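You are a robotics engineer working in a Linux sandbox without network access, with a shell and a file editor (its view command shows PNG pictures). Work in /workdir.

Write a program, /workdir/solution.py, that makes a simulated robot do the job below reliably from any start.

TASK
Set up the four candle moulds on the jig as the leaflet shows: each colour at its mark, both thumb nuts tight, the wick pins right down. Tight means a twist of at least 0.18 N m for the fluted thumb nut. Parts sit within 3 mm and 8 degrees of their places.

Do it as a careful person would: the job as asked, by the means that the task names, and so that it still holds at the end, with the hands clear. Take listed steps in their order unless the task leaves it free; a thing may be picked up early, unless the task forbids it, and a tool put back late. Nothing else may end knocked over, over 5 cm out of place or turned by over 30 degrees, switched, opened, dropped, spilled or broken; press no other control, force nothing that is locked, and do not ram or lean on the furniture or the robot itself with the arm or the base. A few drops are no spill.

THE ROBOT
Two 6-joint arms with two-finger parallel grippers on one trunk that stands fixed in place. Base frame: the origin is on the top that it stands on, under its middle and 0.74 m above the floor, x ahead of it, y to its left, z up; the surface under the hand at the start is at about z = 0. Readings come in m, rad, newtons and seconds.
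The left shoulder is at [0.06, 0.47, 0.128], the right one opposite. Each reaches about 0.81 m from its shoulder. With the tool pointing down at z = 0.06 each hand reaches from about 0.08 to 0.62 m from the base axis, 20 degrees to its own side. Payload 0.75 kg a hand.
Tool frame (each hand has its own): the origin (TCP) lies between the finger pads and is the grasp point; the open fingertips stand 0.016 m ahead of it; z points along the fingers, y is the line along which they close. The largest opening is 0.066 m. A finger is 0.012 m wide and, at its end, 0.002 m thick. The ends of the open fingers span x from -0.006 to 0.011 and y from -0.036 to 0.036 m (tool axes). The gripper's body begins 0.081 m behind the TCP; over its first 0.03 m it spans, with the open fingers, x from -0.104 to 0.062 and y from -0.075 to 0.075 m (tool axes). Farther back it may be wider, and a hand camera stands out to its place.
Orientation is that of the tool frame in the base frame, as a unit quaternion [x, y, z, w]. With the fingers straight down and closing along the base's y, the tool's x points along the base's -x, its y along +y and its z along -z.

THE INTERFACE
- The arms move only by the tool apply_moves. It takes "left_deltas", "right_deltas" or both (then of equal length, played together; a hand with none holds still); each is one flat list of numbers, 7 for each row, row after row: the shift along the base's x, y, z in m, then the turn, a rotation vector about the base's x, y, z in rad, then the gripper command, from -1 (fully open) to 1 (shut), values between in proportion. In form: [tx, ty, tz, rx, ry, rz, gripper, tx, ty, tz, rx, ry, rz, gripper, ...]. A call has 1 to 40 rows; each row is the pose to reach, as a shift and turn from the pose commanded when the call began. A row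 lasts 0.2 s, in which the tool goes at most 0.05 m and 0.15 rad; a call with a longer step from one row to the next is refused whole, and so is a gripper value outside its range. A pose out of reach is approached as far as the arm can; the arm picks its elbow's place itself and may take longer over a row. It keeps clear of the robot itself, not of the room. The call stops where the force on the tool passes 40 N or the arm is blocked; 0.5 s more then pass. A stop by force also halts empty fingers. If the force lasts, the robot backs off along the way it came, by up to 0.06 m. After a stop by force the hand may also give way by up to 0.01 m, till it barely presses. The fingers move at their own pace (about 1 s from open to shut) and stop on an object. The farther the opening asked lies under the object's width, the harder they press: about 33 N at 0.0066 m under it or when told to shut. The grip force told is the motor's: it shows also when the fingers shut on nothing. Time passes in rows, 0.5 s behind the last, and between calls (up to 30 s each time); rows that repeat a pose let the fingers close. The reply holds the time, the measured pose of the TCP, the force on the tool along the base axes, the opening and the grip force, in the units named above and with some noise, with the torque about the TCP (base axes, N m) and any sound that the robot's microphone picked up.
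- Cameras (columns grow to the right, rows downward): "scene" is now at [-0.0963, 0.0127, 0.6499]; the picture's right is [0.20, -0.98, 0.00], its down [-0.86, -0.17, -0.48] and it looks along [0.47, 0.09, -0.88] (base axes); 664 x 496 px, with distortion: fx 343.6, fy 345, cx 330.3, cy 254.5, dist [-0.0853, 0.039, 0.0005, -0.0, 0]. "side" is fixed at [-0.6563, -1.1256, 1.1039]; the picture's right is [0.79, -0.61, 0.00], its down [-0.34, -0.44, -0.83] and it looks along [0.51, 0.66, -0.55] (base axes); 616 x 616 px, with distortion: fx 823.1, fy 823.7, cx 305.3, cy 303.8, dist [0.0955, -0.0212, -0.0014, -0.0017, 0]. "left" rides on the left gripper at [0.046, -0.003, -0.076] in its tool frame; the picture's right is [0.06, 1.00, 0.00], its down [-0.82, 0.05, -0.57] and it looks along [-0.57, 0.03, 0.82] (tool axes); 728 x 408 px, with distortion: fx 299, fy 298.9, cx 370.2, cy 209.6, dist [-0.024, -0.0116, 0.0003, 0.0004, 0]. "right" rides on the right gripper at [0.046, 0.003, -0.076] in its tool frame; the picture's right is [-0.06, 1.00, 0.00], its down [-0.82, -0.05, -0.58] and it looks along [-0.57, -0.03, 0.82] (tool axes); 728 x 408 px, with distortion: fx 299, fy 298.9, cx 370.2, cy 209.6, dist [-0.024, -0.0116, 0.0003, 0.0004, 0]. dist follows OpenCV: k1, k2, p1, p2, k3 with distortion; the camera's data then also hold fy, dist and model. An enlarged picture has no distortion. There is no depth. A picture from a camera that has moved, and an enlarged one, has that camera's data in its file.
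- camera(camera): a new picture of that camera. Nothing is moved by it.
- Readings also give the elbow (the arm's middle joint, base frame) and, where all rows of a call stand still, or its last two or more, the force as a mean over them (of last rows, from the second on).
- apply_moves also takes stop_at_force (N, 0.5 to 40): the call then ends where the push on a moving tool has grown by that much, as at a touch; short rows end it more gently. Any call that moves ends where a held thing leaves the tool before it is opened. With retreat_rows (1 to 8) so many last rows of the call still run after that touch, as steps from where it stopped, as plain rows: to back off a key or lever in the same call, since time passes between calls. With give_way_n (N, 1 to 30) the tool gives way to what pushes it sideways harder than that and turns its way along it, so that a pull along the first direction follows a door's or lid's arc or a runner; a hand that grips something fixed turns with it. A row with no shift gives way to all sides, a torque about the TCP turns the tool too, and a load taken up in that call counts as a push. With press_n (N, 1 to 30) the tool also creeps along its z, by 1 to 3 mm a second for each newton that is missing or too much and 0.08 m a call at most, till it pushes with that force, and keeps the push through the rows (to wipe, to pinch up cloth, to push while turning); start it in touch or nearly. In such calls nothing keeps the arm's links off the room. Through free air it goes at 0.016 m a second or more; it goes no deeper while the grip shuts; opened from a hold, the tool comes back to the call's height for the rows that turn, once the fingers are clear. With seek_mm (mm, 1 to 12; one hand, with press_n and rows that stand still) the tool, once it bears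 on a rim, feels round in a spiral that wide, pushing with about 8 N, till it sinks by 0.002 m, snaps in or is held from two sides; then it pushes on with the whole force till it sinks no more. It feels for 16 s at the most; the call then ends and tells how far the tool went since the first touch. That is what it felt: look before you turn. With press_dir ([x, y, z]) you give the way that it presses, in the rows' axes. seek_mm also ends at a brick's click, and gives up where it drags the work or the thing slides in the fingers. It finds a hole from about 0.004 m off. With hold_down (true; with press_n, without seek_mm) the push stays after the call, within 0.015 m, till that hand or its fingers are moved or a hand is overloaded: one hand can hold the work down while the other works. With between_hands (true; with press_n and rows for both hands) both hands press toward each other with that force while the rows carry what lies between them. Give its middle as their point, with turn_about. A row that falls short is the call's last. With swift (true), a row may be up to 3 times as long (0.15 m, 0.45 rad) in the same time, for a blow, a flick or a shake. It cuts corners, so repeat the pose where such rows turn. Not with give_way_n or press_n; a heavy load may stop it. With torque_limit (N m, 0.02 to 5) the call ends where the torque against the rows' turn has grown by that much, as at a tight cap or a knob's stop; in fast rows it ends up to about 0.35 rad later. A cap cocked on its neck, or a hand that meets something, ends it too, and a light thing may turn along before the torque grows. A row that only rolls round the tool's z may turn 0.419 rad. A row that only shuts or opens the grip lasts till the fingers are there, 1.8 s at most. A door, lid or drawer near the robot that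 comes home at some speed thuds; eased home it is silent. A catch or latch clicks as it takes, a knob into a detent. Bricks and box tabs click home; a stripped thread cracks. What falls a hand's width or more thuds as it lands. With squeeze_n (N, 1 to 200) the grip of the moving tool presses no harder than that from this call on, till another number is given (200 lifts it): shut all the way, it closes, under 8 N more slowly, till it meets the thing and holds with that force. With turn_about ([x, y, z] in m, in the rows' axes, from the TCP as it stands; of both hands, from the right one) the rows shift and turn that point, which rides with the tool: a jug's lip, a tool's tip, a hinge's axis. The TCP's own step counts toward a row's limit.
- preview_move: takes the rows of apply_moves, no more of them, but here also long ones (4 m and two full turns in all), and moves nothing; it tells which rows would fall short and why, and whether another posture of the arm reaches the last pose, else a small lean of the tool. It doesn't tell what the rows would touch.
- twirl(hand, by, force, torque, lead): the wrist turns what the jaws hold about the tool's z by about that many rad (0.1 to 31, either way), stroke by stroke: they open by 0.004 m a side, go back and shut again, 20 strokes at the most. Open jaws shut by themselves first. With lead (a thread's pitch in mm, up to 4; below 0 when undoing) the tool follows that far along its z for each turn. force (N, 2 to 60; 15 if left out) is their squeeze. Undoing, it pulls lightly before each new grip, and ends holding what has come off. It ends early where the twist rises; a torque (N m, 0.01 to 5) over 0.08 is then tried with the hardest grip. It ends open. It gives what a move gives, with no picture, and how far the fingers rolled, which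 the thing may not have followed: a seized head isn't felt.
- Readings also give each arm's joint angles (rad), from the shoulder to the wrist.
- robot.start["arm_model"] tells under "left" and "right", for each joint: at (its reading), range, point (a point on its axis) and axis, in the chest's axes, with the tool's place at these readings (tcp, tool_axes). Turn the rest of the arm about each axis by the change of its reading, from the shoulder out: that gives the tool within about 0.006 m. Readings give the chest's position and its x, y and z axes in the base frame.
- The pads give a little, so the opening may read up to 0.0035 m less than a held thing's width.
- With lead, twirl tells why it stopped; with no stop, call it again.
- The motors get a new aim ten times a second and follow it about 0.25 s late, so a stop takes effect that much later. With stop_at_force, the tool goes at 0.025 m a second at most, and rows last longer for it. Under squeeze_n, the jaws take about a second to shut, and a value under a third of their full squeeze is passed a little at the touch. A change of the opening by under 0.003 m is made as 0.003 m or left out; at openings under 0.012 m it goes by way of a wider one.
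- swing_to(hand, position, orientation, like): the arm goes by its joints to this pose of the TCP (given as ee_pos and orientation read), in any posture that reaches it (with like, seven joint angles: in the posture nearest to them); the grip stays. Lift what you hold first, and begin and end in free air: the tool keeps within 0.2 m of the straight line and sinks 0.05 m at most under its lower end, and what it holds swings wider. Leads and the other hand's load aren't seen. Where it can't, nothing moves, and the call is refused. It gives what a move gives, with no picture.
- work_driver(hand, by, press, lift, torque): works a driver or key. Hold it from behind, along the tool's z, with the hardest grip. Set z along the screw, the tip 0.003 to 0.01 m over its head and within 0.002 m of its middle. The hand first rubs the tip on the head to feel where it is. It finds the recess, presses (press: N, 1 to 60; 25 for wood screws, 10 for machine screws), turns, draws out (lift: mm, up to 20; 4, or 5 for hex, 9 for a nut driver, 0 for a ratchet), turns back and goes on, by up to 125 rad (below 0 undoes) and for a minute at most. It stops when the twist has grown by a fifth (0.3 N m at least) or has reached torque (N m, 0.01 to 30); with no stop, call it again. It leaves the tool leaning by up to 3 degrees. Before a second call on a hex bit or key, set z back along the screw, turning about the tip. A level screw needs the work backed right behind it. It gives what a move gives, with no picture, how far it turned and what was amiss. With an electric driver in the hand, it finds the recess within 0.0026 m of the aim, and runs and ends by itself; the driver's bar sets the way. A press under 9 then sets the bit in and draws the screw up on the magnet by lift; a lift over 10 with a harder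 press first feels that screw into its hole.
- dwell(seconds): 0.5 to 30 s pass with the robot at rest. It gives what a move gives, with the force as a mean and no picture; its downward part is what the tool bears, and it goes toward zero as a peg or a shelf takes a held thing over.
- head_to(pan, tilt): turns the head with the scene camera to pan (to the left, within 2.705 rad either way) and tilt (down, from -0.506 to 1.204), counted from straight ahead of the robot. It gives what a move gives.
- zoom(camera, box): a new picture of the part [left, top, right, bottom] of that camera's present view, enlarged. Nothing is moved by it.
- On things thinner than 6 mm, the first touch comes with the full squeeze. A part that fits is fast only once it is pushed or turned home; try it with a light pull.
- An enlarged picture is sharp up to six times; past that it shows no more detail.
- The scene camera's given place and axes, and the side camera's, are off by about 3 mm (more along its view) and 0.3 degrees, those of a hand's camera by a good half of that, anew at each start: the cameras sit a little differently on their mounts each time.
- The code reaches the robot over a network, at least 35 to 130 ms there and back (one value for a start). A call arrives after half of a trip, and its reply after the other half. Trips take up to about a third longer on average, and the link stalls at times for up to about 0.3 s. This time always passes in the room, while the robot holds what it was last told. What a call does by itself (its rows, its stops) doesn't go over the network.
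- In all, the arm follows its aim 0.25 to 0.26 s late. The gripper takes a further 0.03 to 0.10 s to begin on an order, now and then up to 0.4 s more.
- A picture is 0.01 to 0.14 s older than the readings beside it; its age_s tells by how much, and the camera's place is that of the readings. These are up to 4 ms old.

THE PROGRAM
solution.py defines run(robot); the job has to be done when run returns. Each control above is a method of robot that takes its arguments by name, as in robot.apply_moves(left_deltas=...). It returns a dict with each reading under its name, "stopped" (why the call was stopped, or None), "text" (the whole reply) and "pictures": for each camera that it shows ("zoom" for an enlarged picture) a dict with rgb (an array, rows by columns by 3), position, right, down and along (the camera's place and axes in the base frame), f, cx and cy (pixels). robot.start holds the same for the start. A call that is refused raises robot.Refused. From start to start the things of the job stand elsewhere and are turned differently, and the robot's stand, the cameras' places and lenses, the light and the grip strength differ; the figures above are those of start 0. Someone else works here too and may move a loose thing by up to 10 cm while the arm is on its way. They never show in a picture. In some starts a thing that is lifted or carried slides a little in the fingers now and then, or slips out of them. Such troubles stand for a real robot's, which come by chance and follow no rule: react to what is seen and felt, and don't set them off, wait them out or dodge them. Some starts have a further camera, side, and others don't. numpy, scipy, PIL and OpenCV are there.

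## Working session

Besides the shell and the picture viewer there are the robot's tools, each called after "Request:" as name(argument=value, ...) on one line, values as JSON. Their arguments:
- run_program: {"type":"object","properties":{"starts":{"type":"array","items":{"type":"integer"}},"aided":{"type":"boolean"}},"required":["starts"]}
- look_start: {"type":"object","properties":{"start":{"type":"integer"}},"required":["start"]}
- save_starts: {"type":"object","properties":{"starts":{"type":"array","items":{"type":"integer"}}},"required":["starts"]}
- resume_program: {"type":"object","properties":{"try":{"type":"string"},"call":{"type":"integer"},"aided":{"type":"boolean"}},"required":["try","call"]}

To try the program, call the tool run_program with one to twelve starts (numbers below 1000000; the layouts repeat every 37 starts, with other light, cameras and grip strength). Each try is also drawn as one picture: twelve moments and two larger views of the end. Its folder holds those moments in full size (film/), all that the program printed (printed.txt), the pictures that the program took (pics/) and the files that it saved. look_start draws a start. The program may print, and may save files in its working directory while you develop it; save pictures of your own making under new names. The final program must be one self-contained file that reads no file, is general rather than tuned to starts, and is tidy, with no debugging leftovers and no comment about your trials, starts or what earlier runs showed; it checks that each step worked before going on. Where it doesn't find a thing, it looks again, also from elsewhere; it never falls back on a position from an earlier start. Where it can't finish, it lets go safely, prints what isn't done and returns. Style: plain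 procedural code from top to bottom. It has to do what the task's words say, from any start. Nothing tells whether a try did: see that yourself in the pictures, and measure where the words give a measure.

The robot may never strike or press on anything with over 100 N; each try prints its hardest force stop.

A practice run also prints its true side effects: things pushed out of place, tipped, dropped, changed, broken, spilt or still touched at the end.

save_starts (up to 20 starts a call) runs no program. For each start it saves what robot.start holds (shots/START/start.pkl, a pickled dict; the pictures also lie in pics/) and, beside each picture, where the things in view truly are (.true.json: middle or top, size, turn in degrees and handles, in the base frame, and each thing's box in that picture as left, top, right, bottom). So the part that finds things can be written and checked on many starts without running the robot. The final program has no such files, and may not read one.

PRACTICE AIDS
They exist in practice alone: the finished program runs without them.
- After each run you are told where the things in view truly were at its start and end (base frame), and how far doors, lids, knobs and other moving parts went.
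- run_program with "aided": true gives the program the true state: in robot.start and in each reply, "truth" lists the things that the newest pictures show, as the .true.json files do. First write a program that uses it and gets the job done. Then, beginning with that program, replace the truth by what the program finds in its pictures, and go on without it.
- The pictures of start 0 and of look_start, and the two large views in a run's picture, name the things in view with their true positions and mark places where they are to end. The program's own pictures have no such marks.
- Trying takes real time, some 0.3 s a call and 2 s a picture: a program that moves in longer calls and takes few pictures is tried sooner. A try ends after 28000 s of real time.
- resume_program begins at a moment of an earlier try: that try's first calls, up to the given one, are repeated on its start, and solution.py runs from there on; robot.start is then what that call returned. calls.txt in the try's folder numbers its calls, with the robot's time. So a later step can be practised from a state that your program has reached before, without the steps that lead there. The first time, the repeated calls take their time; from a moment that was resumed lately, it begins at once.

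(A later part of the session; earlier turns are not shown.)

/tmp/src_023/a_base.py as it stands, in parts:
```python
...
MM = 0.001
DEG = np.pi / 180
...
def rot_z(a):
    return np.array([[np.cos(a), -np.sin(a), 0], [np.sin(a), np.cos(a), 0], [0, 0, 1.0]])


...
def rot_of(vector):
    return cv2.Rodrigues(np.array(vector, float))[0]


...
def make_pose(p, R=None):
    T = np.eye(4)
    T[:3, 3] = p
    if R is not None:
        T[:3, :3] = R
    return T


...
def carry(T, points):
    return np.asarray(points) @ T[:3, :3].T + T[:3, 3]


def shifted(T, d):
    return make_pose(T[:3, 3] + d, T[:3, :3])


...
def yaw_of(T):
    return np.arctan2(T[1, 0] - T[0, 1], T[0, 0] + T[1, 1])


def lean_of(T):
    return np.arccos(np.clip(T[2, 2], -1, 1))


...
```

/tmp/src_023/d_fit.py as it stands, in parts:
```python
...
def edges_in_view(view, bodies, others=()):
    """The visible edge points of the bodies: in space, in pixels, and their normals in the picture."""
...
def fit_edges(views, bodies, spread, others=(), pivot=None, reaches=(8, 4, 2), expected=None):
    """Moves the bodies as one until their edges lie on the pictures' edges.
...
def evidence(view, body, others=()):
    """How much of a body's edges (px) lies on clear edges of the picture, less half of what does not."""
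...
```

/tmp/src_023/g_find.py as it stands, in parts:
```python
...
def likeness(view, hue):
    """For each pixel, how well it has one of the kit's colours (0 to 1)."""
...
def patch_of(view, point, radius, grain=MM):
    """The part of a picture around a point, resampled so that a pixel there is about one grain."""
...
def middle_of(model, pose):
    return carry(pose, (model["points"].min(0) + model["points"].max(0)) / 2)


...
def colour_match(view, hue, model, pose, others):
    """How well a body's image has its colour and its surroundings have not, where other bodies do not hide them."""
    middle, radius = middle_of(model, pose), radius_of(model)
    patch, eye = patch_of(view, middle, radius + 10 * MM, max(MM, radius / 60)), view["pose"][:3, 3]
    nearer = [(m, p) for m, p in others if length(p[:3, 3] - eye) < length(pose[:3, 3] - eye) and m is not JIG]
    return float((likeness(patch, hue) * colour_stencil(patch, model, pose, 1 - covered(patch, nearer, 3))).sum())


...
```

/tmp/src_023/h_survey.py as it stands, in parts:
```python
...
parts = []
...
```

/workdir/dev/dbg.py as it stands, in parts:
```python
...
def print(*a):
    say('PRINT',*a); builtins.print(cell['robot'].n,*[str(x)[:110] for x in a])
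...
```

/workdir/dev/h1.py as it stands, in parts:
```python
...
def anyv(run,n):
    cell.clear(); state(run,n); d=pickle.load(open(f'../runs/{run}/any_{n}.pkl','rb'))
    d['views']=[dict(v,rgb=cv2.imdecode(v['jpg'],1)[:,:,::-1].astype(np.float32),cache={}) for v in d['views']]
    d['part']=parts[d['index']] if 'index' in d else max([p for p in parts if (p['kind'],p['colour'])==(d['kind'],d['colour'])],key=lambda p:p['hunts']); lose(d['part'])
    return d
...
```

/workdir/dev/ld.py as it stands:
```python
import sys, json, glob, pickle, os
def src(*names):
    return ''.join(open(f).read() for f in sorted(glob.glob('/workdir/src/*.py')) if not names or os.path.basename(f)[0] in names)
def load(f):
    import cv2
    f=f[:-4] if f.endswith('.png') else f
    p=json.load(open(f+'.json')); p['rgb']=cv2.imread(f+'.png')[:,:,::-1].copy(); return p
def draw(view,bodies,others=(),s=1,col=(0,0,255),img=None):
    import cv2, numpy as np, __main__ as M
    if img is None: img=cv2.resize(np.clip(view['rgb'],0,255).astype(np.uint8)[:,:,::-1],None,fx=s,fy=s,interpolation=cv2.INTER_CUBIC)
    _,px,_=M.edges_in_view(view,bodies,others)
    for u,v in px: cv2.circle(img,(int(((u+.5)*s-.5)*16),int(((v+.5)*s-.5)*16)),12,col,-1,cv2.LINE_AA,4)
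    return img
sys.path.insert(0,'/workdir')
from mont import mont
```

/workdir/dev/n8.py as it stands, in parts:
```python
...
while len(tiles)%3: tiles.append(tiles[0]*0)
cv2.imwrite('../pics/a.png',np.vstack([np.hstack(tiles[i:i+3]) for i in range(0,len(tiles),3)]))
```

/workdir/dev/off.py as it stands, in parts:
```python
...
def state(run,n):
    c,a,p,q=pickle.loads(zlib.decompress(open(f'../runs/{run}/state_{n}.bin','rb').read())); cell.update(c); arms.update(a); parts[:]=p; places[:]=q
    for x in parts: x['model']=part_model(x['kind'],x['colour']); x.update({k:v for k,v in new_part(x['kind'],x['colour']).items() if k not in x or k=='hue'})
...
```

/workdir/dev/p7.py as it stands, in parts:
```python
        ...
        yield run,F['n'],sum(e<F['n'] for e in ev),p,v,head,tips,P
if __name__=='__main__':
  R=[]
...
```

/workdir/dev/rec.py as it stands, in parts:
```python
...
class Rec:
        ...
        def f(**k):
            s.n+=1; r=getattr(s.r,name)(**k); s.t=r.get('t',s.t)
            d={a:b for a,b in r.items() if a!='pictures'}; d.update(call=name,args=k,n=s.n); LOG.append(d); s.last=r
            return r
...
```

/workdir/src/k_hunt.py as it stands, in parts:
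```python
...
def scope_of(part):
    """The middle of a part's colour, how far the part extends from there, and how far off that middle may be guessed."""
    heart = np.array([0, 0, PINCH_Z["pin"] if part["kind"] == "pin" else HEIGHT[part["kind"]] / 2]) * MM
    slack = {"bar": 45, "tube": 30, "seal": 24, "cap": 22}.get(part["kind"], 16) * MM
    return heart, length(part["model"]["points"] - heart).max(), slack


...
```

View /workdir/pics/a.png

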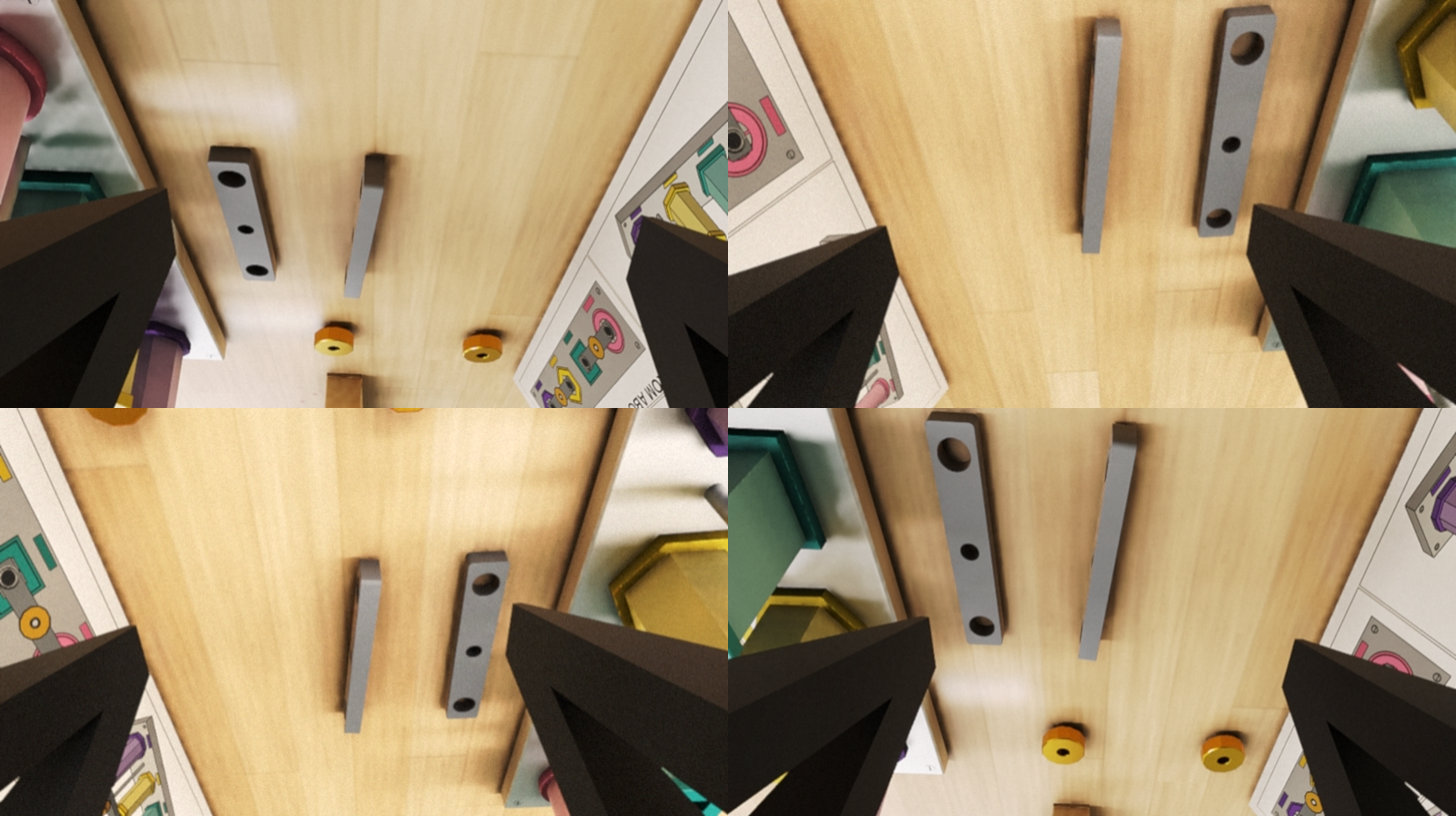

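```bash
cd /workdir/dev; cat ../src/d_fit.py; cat dbg.py | head -120
```

```text
# ---------------------------------------------------------------- pictures and model fitting

def make_view(picture, pose=None):
    """A picture with its lens and its camera's pose, which is the one read unless another is given."""
    u, _, vt = np.linalg.svd(np.c_[picture["right"], picture["down"], picture["along"]])
    read = make_pose(picture["position"], u @ vt)
    return {"rgb": np.asarray(picture["rgb"], np.float32), "read": read, "pose": read if pose is None else pose,
            "f": np.array([picture["f"], picture.get("fy", picture["f"])]),
            "centre": np.array([picture["cx"], picture["cy"]]),
            "dist": np.array(picture.get("dist", np.zeros(5)), float), "cache": {}}


def project(view, points):
    """Pixels of points of the base frame; those behind the camera land far outside the picture."""
    local = carry(inverse(view["pose"]), points)
    xy = local[..., :2] / np.maximum(local[..., 2:], 1e-4)
    x, y = xy[..., 0], xy[..., 1]
    r2 = np.minimum(x * x + y * y, 3.0)
    k1, k2, p1, p2 = view["dist"][:4]
    s = 1 + k1 * r2 + k2 * r2 * r2
    bent = np.stack([x * s + 2 * p1 * x * y + p2 * (r2 + 2 * x * x), y * s + p1 * (r2 + 2 * y * y) + 2 * p2 * x * y], -1)
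    return bent * view["f"] + view["centre"]


def onto_level(view, pixels, z):
    """Where the rays through these pixels meet the level z."""
    K = np.array([[view["f"][0], 0, view["centre"][0]], [0, view["f"][1], view["centre"][1]], [0, 0, 1]])
    xy = cv2.undistortPoints(np.array(pixels, float).reshape(-1, 1, 2), K, view["dist"])[:, 0]
    rays = np.c_[xy, np.ones(len(xy))] @ view["pose"][:3, :3].T
    eye = view["pose"][:3, 3]
    return eye + rays * (z - eye[2]) / np.minimum(rays[:, 2:], -1e-3)


def in_frame(view, pixels, margin=3):
    size = np.array(view["rgb"].shape[1::-1])
    return ((pixels > margin) & (pixels < size - 1 - margin)).all(-1)


def span_inside(planes, points, rays):
    """The stretch of each ray (0 at its point, 1 at the eye) that lies inside a convex body."""
    rate = rays @ planes[:, :3].T
    t = (planes[:, 3] - points @ planes[:, :3].T) / np.where(np.abs(rate) < 1e-12, 1e-12, rate)
    return np.where(rate < -1e-12, t, -9).max(1), np.where(rate >= -1e-12, t, 9).min(1)


def unhidden(eye, points, bodies):
    """Which points the eye sees past the bodies, each a (model, pose)."""
    seen = np.ones(len(points), bool)
    for model, pose in bodies:
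        back = inverse(pose)
        for planes, hole in model["solids"]:
            index = np.flatnonzero(seen)
            local = carry(back, points[index])
            rays = carry(back, eye) - local
            first, last = span_inside(planes, local, rays)
            first = np.maximum(first, 0)
            blocked = (first < last) & (last < 1)
            if hole is not None and blocked.any():
                into, out = span_inside(hole, local, rays)
                blocked &= (into > first) | (out < last)
            seen[index[blocked]] = False
    return seen


def outline(model, pose, eye):
    """Points and tangents of a model's edges in the base frame, with its cylinders' outlines as the eye sees them."""
    points, tangents = [model["points"]], [model["tangents"]]
    local = carry(inverse(pose), eye)
    for x, y, r, z0, z1 in model["barrels"]:
        toward = np.arctan2(local[1] - y, local[0] - x)
        spread = np.arccos(min(1, r / max(1e-6, np.hypot(local[0] - x, local[1] - y))))
        count = max(2, int((z1 - z0) / (2.17 * MM)))
        z = z0 + (z1 - z0) * (np.arange(count) + 0.75) / (count + 0.5)
        for a in (toward - spread, toward + spread):
            points.append(np.c_[np.full(count, x + r * np.cos(a)), np.full(count, y + r * np.sin(a)), z])
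            tangents.append(np.tile([0, 0, 1.0], (count, 1)))
    return carry(pose, np.vstack(points)), np.vstack(tangents) @ pose[:3, :3].T


def showing(model, pose, eye):
    """The edges that make a step in a picture: of a black thing, only those that have no more of it behind them."""
    points, tangents = outline(model, pose, eye)
    shows = unhidden(eye, 2 * points - eye, [(model, pose)] if model["black"] else [])
    return points[shows], tangents[shows]


def edges_in_view(view, bodies, others=()):
    """The visible edge points of the bodies: in space, in pixels, and their normals in the picture."""
    eye = view["pose"][:3, 3]
    points, tangents = map(np.vstack, zip(*(showing(model, pose, eye) for model, pose in bodies)))
    index = np.flatnonzero(in_frame(view, project(view, points)))
    index = index[unhidden(eye, points[index], list(bodies) + list(others))]
    points = points[index]
    pixels = project(view, points)
    along = project(view, points + 1e-4 * tangents[index]) - pixels
    along /= length(along)[:, None] + 1e-12
    return points, pixels, np.c_[-along[:, 1], along[:, 0]]


def smoothed(view, sigma):
    if sigma not in view["cache"]:
        view["cache"][sigma] = cv2.GaussianBlur(40 * np.log(view["rgb"] + 40), (0, 0), sigma)
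    return view["cache"][sigma]


def sample(image, pixels):
    return cv2.remap(image, pixels.astype(np.float32), None, cv2.INTER_LINEAR, borderMode=cv2.BORDER_REPLICATE)


def edge_peaks(view, pixels, normals, reach):
    """Across each edge point, the places (px) and the strengths of the colour steps within reach."""
    offsets = np.arange(-np.ceil(reach) - 2, np.ceil(reach) + 2.5)
    across = pixels[:, None] + offsets[None, :, None] * normals[:, None]
    along = np.c_[normals[:, 1], -normals[:, 0]][:, None]
    profile = sum(sample(smoothed(view, 0.8), across + k * along) for k in (-2, -1, 0, 1, 2)) / 5
    step = length(profile[:, 2:] - profile[:, :-2]) / 2
    a, b, c = step[:, :-2], step[:, 1:-1], step[:, 2:]
    peak = (b >= a) & (b > c)
    place = offsets[2:-2] + np.where(peak, 0.5 * (a - c) / np.minimum(a - 2 * b + c, -1e-6), 0)
    return place, np.where(peak, b * b / (b * b + 1.2 ** 2), 0)


def pixel_rates(view, points, normals, pivot):
    """How far each edge point moves along its normal (px) for each shift of its body and turn about the pivot."""
    here = project(view, points)
    rate = np.stack([((project(view, points + 1e-5 * e) - here) * normals).sum(1) for e in np.eye(3)], 1) / 1e-5
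    return np.c_[rate, np.cross(points - pivot, rate)]


def fit_edges(views, bodies, spread, others=(), pivot=None, reaches=(8, 4, 2), expected=None):
    """Moves the bodies as one until their edges lie on the pictures' edges.

    spread gives how far they may be off (shift, then turn about the pivot) from where they are, or from where the
    motion expected puts them. Returns the motion, the share of edge points that found an edge, and the covariance.
    """
    pivot = bodies[0][1][:3, 3] if pivot is None else pivot
    prior = np.diag(1 / np.square(spread)) if np.ndim(spread) == 1 else np.linalg.inv(spread)
    anchor = make_pose(pivot) if expected is None else expected @ make_pose(pivot)
    motion, share, weight = np.eye(4), 0.0, prior
    for reach in reaches:
        moved = [(model, motion @ pose) for model, pose in bodies]
        found = [edges_in_view(view, moved, others) for view in views]
        found = [(view,) + f for view, f in zip(views, found) if len(f[0]) > 3]
        if not found:
            return motion, 0.0, np.linalg.inv(prior)
        centre = carry(motion, pivot)
        J = np.vstack([pixel_rates(view, points, normals, centre) for view, points, _, normals in found])
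        peaks = [edge_peaks(view, pixels, normals, reach) for view, _, pixels, normals in found]
        place, strength = np.vstack([p[0] for p in peaks]), np.vstack([p[1] for p in peaks])
        off, x = gap(motion @ make_pose(pivot), anchor), np.zeros(6)
        for width in np.geomspace(reach / 2, max(0.6, reach / 5), 6):
            fit = strength * np.exp(-0.5 * np.square((place - (J @ x)[:, None]) / width))
            w = fit.sum(1) / (fit.sum(1) + 0.25) / max(1.0, width) ** 2 / 4
            aim = (fit * place).sum(1) / (fit.sum(1) + 1e-9)
            weight = J.T @ (J * w[:, None]) + prior
            x = np.linalg.solve(weight, J.T @ (w * aim) - prior @ off)
        share = np.mean(((np.abs(place - (J @ x)[:, None]) < 1.2) * strength).max(1) > 0.25)
        motion = nudged(motion, x, centre)
    return motion, share, np.linalg.inv(weight)


def evidence(view, body, others=()):
    """How much of a body's edges (px) lies on clear edges of the picture, less half of what does not."""
    _, pixels, normals = edges_in_view(view, [body], others)
    if len(pixels) < 4:
        return 0.0
    stretch = np.minimum(cKDTree(pixels).query(pixels, 2)[0][:, 1], 8)
    place, strength = edge_peaks(view, pixels, normals, 2)
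    return float(stretch @ (1.5 * (np.exp(-0.5 * np.square(place / 1.2)) * strength).max(1) - 0.5))


def edge_energy(view, sigma, faint=False):
    """For each pixel, its colour gradient as a doubled-angle vector that saturates at clear edges, or at all above the grain."""
    if (sigma, faint) not in view["cache"]:
        image = smoothed(view, sigma)
        gx, gy = cv2.Sobel(image, -1, 1, 0, scale=sigma / 8), cv2.Sobel(image, -1, 0, 1, scale=sigma / 8)
        xx, yy, xy = (gx * gx).sum(2), (gy * gy).sum(2), (gx * gy).sum(2)
        least = 15 * np.median(xx + yy) + 1e-3 if faint else 2.5 ** 2
        view["cache"][sigma, faint] = np.dstack([xx - yy, 2 * xy]) / (xx + yy + least)[..., None]
    return view["cache"][sigma, faint]


def doubled(normals):
    return np.stack([normals[..., 0] ** 2 - normals[..., 1] ** 2, 2 * normals[..., 0] * normals[..., 1]], -1).astype(np.float32)


def best_shift(view, pixels, normals, reach, sigma):
    """The shift in the picture (px, up to reach) that lays these edge points best on edges, and how well."""
    energy = np.pad(edge_energy(view, sigma), ((reach, reach), (reach, reach), (0, 0)))
    stride, size = max(1, int(sigma)), 2 * reach + 1
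    score = np.zeros(energy[:size:stride, :size:stride, 0].shape, np.float32)
    for (u, v), d in zip(np.rint(pixels).astype(int), doubled(normals)):
        score += np.maximum(energy[v:v + size:stride, u:u + size:stride] @ d, 0)
    row, column = np.unravel_index(score.argmax(), score.shape)
    return np.array([column, row]) * stride - reach, score.max() / max(len(pixels), 20)


import base64, zlib
OUT=open('out.txt','w')
def say(*a):
    OUT.write('%3d %5.0f '%(cell['robot'].n,cell['robot'].t)+' '.join(str(x).replace('\n','') if not isinstance(x,float) else '%.2f'%x for x in a)+'\n'); OUT.flush()
FITS=[]; SH=[]
_fit_edges=fit_edges
def fit_edges(*a,**k):
    r=_fit_edges(*a,**k); SH.append(float(r[1])); return r
def watch(name,show):
    fn=globals()[name]
    def g(*a,**k):
        ctx={h:(tool_pose(h),arms[h].get('grip')) for h in HANDS}; ctx['i']=len(SH)
        try: r=fn(*a,**k)
        except Exception as e:
            say(name,'raised',repr(e)[:200]); raise
        try: say(name,*show(r,ctx,*a,**k))
        except Exception as e: say(name,'show failed',repr(e))
        return r
    globals()[name]=g
def shares(ctx): return '%.2f/%d'%(max(SH[ctx['i']:]+[0]),len(SH)-ctx['i'])
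def keep(tag,hand,view,bodies,others):
    FITS.append(dict(tag=tag,n=cell['robot'].n,hand=hand,pose=view['pose'].copy(),bodies=[(name_of(m),p) for m,p in bodies],others=[(name_of(m),p) for m,p in others],width=arms[hand]['width']))
def name_of(m):
    if m is JIG: return ('jig',None)
    if m is RACK: return ('rack',None)
    for p in parts:
        if p['model'] is m: return (p['kind'],p['colour'])
    return ('hand',None)
def s_glide(r,ctx,hand,goal,*a,**k):
    L=cell['robot'].last
    return hand,'moved',gap(tool_pose(hand),ctx[hand][0])[:3]*1000,'off',gap(tool_pose(hand),goal)*U,'F',L[hand+'_contact_force'],'w',arms[hand]['width']*1000
def s_bear(r,ctx,hand,view,bodies,others):
    keep('bear',hand,view,bodies,others+[hand_body(hand)]); return hand,float(r),gap(tool_pose(hand),ctx[hand][0])*U
def s_meas(r,ctx,hand,view,part,guess,doubt,least):
    keep('meas',hand,view,[body_of(part)],[hand_body(hand)]); return hand,part['name'],shares(ctx),'arm',gap(tool_pose(hand),ctx[hand][0])*U,'part',part['pose'][:3,3]*1000,float(yaw_of(part['pose'])/DEG),float(lean_of(part['pose'])/DEG)
def s_held(r,ctx,hand,view):
    a=arms[hand]; keep('held',hand,dict(view,pose=a['eye']),[(a['holds']['model'],a['grip'])],[hand_body(hand,np.eye(4))])
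    return hand,shares(ctx),'change',gap(a['grip'],ctx[hand][1])*U,'foot',a['grip'][:3,3]*1000,'axis',a['grip'][:3,2]*57.3
def s_ahead(r,ctx,hand):
    T=held_pose(hand); P=min(places,key=lambda p:length(p['pose'][:2,3]-T[:2,3])+(p['kind']!=arms[hand]['holds']['kind']))
    return P['name'],'held off',gap(T,like(arms[hand]['holds'],P['pose'],T))*U
def s_nut(r,ctx,hand,part,place):
    return shares(ctx),(part['pose'][:3,3]-place['pose'][:3,3])*1000,'yaw',float(wrap(yaw_of(part['pose']),30*DEG)/DEG),'lean',float(lean_of(part['pose'])/DEG)
def s_send(hand):
    a=arms[hand]; L=cell['robot'].last
    return hand,'q5',float(a['q'][5]),'lag',float((a['command'][5]-a['q'][5])*100),'twist',float(a['twist']),'F',L[hand+'_contact_force'],'w',a['width']*1000,'N',a['squeeze'],L.get('heard') or ''
watch('glide',s_glide); watch('take_bearings',s_bear); watch('measure',s_meas); watch('check_held',s_held); watch('look_ahead',s_ahead); watch('find_nut',s_nut)
watch('travel',lambda r,ctx,hand,goal,h:(hand,goal[:3,3]*1000,'off',gap(tool_pose(hand),goal)*U,'q',arms[hand]['q']))
watch('set_fingers',lambda r,ctx,hand,o,**k:(hand,float(o*1000),'w',arms[hand]['width']*1000,'N',arms[hand]['squeeze'],'moved',gap(tool_pose(hand),ctx[hand][0])*U))
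watch('find_fingers',lambda r,ctx,hand,v:(hand,r)); watch('regain_command',lambda r,ctx,hand:(hand,arms[hand]['in step'],gap(tool_pose(hand),ctx[hand][0])*U))
watch('spin_nut',lambda r,ctx,hand,step:(r,step,*s_send(hand),'moved',gap(tool_pose(hand),ctx[hand][0])[:3]*1000))
watch('tighten_nut',lambda r,ctx,hand:(float(r),'moved',gap(tool_pose(hand),ctx[hand][0])*U))
watch('bring_over',lambda r,ctx,hand,pose,h:(float(r['cost']),'tool',r['tool'][:3,3]*1000,'tilt',float(-np.arcsin(r['tool'][2,0])/DEG),'head',float(heading_of(r['tool'])/DEG),'q',arms[hand]['q']))
watch('sits',lambda r,ctx,*a:(r,)); watch('press_seal',lambda r,ctx,*a:(r,)); watch('enter',lambda r,ctx,*a:(r,)); watch('push_home',lambda r,ctx,*a:(r,))
watch('survey',lambda r,ctx:('missing',[p['name'] for p in loose_parts() if p['pose'] is None]))
def desc(part,T): return (None,) if T is None else (middle_of(part['model'],T)*1000,'lean',float(lean_of(T)/DEG),'low',float(lowest_of(part,T)*1000))
def s_any(r,ctx,part,views,point):
    pickle.dump(dict(index=[p is part for p in parts].index(True),kind=part['kind'],colour=part['colour'],point=point,res=r,views=[dict({k:x for k,x in v.items() if k not in('rgb','cache')},jpg=cv2.imencode('.jpg',v['rgb'][:,:,::-1].astype(np.uint8),[cv2.IMWRITE_JPEG_QUALITY,95])[1]) for v in views]),open('any_%d.pkl'%cell['robot'].n,'wb')); save_state()
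    return part['name'],float(r[0]),'point',point*1000,*desc(part,r[1])
watch('fit_anyhow',s_any); watch('examine',lambda r,ctx,part,eye,point:(part['name'],point*1000,*desc(part,r)))
watch('look_down_on',lambda r,ctx,point,eyes,*a:(point*1000,None if r is None else (r['hand'],r['pose'][:3,3]*1000)))
watch('hunt',lambda r,ctx,part:(part['name'],bool(part['seat']),*desc(part,part['pose'])))
watch('follow_shaft',lambda r,ctx,hand,*a:(float(r),gap(arms[hand]['grip'],ctx[hand][1])*U))
watch('high_side',lambda r,ctx,hand,view,part:(None if r is None else (r-part['pose'][:3,3])*1000,)); watch('push_down',lambda r,ctx,*a:(r,)); watch('press_pin',lambda r,ctx,*a:(r,))
watch('hover_over',lambda r,ctx,*a:(r[0],r[1][:3,3]*1000,'tilt',float(-np.arcsin(r[1][2,0])/DEG),'head',float(heading_of(r[1])/DEG)))
_close_up=close_up
def close_up(camera,view,point,radius):
    v=_close_up(camera,view,point,radius); v['n']=cell['robot'].n; return v
DROP=[None]; _drive=drive; _travel=travel; INTRAVEL=[False]
def travel(hand,*a):
    INTRAVEL[0]=True
    try: _travel(hand,*a)
    finally: INTRAVEL[0]=False
def drive(hand,path,*a,**k):
    if DROP[0] is not None and INTRAVEL[0] and arms[hand]['holds'] and len(path)>6:
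        z=np.array([tool_pose(hand,q)[2,3] for q in path]); i0=int(np.argmax(z>min(0.17,z.max()-0.005))); i=i0+int(DROP[0]*(len(path)-1-i0)); DROP[0]=None
        _drive(hand,path[:i+1]); arms[hand]['opening']=min(arms[hand]['width']+0.015,0.066); part=arms[hand]['holds']; arms[hand]['holds']=None
        _drive(hand,path[i:i+3]); part['last seen']=tool_pose(hand)[:3,3]; say('DROPPED',part['name'],part['last seen']*1000,cell['robot'].last.get('heard'))
        raise Trouble('injected drop of the '+part['name'])
    _drive(hand,path,*a,**k)
_send=send
def send(hand,commands,*a,**k):
    try: _send(hand,commands,*a,**k)
    finally:
        L=cell['robot'].last
        if L.get('heard'): say('HEARD',L['heard'])
        if cell['robot'].t>LIMIT[0]: LIMIT[0]+=1e9; raise TimeoutError('dev limit')
    if len(commands)==3 and commands[0] is commands[1]: say('  step',*s_send(hand))
LIMIT=[2100]
def save_state():
    c={k:v for k,v in cell.items() if k not in('robot','plain','overview')}
    c['plain']=dict(cell['plain'],rgb=np.zeros((cell['plain']['rgb'].shape),np.uint8),cache={})
    open('state_%d.bin'%cell['robot'].n,'wb').write(zlib.compress(pickle.dumps((c,arms,parts,places)),6))
def load_state(b):
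    c,a,p,q=pickle.loads(zlib.decompress(base64.b64decode(b))); cell.update(c); arms.update(a); parts[:]=p; places[:]=q
    for x in parts: x['model']=part_model(x['kind'],x['colour']); x.setdefault('mishaps',0)
_carry_out=carry_out
def carry_out(move):
    save_state(); T=move['take']['tool']
    say('=====',move['part']['name'],'->',move['to'].get('name','table'),move['hand'],float(move['cost']),'tilt',float(-np.arcsin(T[2,0])/DEG),'cant',float(np.arcsin(T[2,1])/DEG),'head',float(heading_of(T)/DEG),move['take']['opening']*1000,'at',move['part']['pose'][:3,3]*1000,'to',move['to']['pose'][:3,3]*1000)
    _carry_out(move)
_free_hands=free_hands
def free_hands():
    say('TROUBLE',repr(sys.exc_info()[1])[:200]); save_state(); _free_hands()
_check_seats=check_seats
def check_seats(view):
    save_state(); v=view; cv2.imwrite('pano_%d.jpg'%cell['robot'].n,np.clip(v['rgb'][:,:,::-1],0,255).astype(np.uint8),[cv2.IMWRITE_JPEG_QUALITY,95])
    pickle.dump({k:x for k,x in v.items() if k not in('rgb','cache')},open('pano_%d.pkl'%cell['robot'].n,'wb'))
    _check_seats(view)
import sys, builtins
def print(*a):
    say('PRINT',*a); builtins.print(cell['robot'].n,*[str(x)[:110] for x in a])
def finish():
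    pickle.dump(LOG,open('log.pkl','wb')); pickle.dump(FITS,open('fits.pkl','wb'))
    if 'plain' in cell: save_state()
_run=run
def run(robot):
    robot=cell['robot']=Rec(robot)
    try: body(robot)
    except Exception as e: OUT.write(traceback.format_exc()); OUT.flush(); print(repr(e)[:150])
```

```bash
cd /workdir/dev; cat > r1.py <<'EOF'
from off import *
import sys, time
def any_case(run,n):
    state(run,n); d=pickle.load(open(f'../runs/{run}/any_{n}.pkl','rb'))
    views=[dict(v,rgb=cv2.imdecode(v['jpg'],1)[:,:,::-1].astype(np.float32),cache={}) for v in d['views']]
    return parts[d['index']],views,d['point'],d['res']
def draw(view,part,pose,others=()):
    im=view['rgb'].astype(np.uint8).copy()
    _,px,_=edges_in_view(view,[(part['model'],pose)],others)
    for p in px: cv2.circle(im,(int(round(p[0])),int(round(p[1]))),0,(255,0,0),-1)
    return im
if __name__=='__main__':
    run='023_start86'; rows=[]
    for n in (562,571,649):
        part,views,point,res=any_case(run,n)
        heart,extent,slack=scope_of(part); grain=np.clip(extent/60,0.7*MM,1.1*MM)
        patches=[patch_of(v,point,extent+slack,grain/2) for v in views]
        row=[draw(p,part,res[1]) for p in patches]
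        if n<600:
            T=make_pose([0.443,0.02,0.01],rot_z(-83*DEG)@rot_of([90*DEG,0,0])); T=shifted(T,np.array([0.443,0.02,0.01])-middle_of(part['model'],T))
            T=fit_edges(patches,[(part['model'],T)],[4*MM]*3+[5*DEG]*3,(),carry(T,heart),(20,14,10,8,6,4,3,3))[0]@T
            fits=[fit_edges([p],[(part['model'],T)],[1.5*MM]*3+[DEG]*3,(),carry(T,heart),(4,2,2)) for p in patches]
            print(n,middle_of(part['model'],T)*1000,lean_of(T)/DEG,yaw_of(T)/DEG,[f[1] for f in fits],[colour_match(p,part['hue'],part['model'],f[0]@T,[]) for p,f in zip(patches,fits)],[evidence(p,(part['model'],f[0]@T)) for p,f in zip(patches,fits)])
            row+=[draw(p,part,f[0]@T) for p,f in zip(patches,fits)]
        else: row+=[likeness(p,'iron')[...,None].repeat(3,2)*255 for p in patches]
        T=res[1]; fits=[fit_edges([p],[(part['model'],T)],[1.5*MM]*3+[DEG]*3,(),carry(T,heart),(4,2,2)) for p in patches]
        print('  found',res[0],[f[1] for f in fits],[colour_match(p,part['hue'],part['model'],f[0]@T,[]) for p,f in zip(patches,fits)],[evidence(p,(part['model'],f[0]@T)) for p,f in zip(patches,fits)])
        rows.append(np.hstack(row))
    cv2.imwrite('../pics/a.png',np.vstack(rows)[:,:,::-1])
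EOF
python3 r1.py
```

```text
562 [443.24  14.92  10.1 ] 92.93190160678496 -90.19749140863144 [np.float64(0.45588235294117646), np.float64(0.3111111111111111)] [0.34323665499687195, 0.11344639211893082] [25.305296751206058, -37.780736238642994]
  found 0.3814814814814815 [np.float64(0.37777777777777777), np.float64(0.37407407407407406)] [0.3855430483818054, 0.0982719138264656] [-3.021839361988892, 6.247331763563256]
571 [445.91  20.39   8.93] 90.83772379802427 -84.4426649376409 [np.float64(0.43820224719101125), np.float64(0.3972602739726027)] [0.05388001725077629, 0.11379249393939972] [30.80953186565873, -45.68724815205991]
  found 0.3343333698496972 [np.float64(0.42592592592592593), np.float64(0.4149377593360996)] [0.03536386042833328, 0.14021684229373932] [57.77883647909505, 84.39619559576158]
  found 0.7 [np.float64(0.7222222222222222), np.float64(0.6703703703703704)] [0.34791576862335205, 0.3576512038707733] [92.70684175046937, 71.50774937986527][ WARN:0@0.770] global loadsave.cpp:1063 imwrite_ Unsupported depth image for selected encoder is fallbacked to CV_8U.
```

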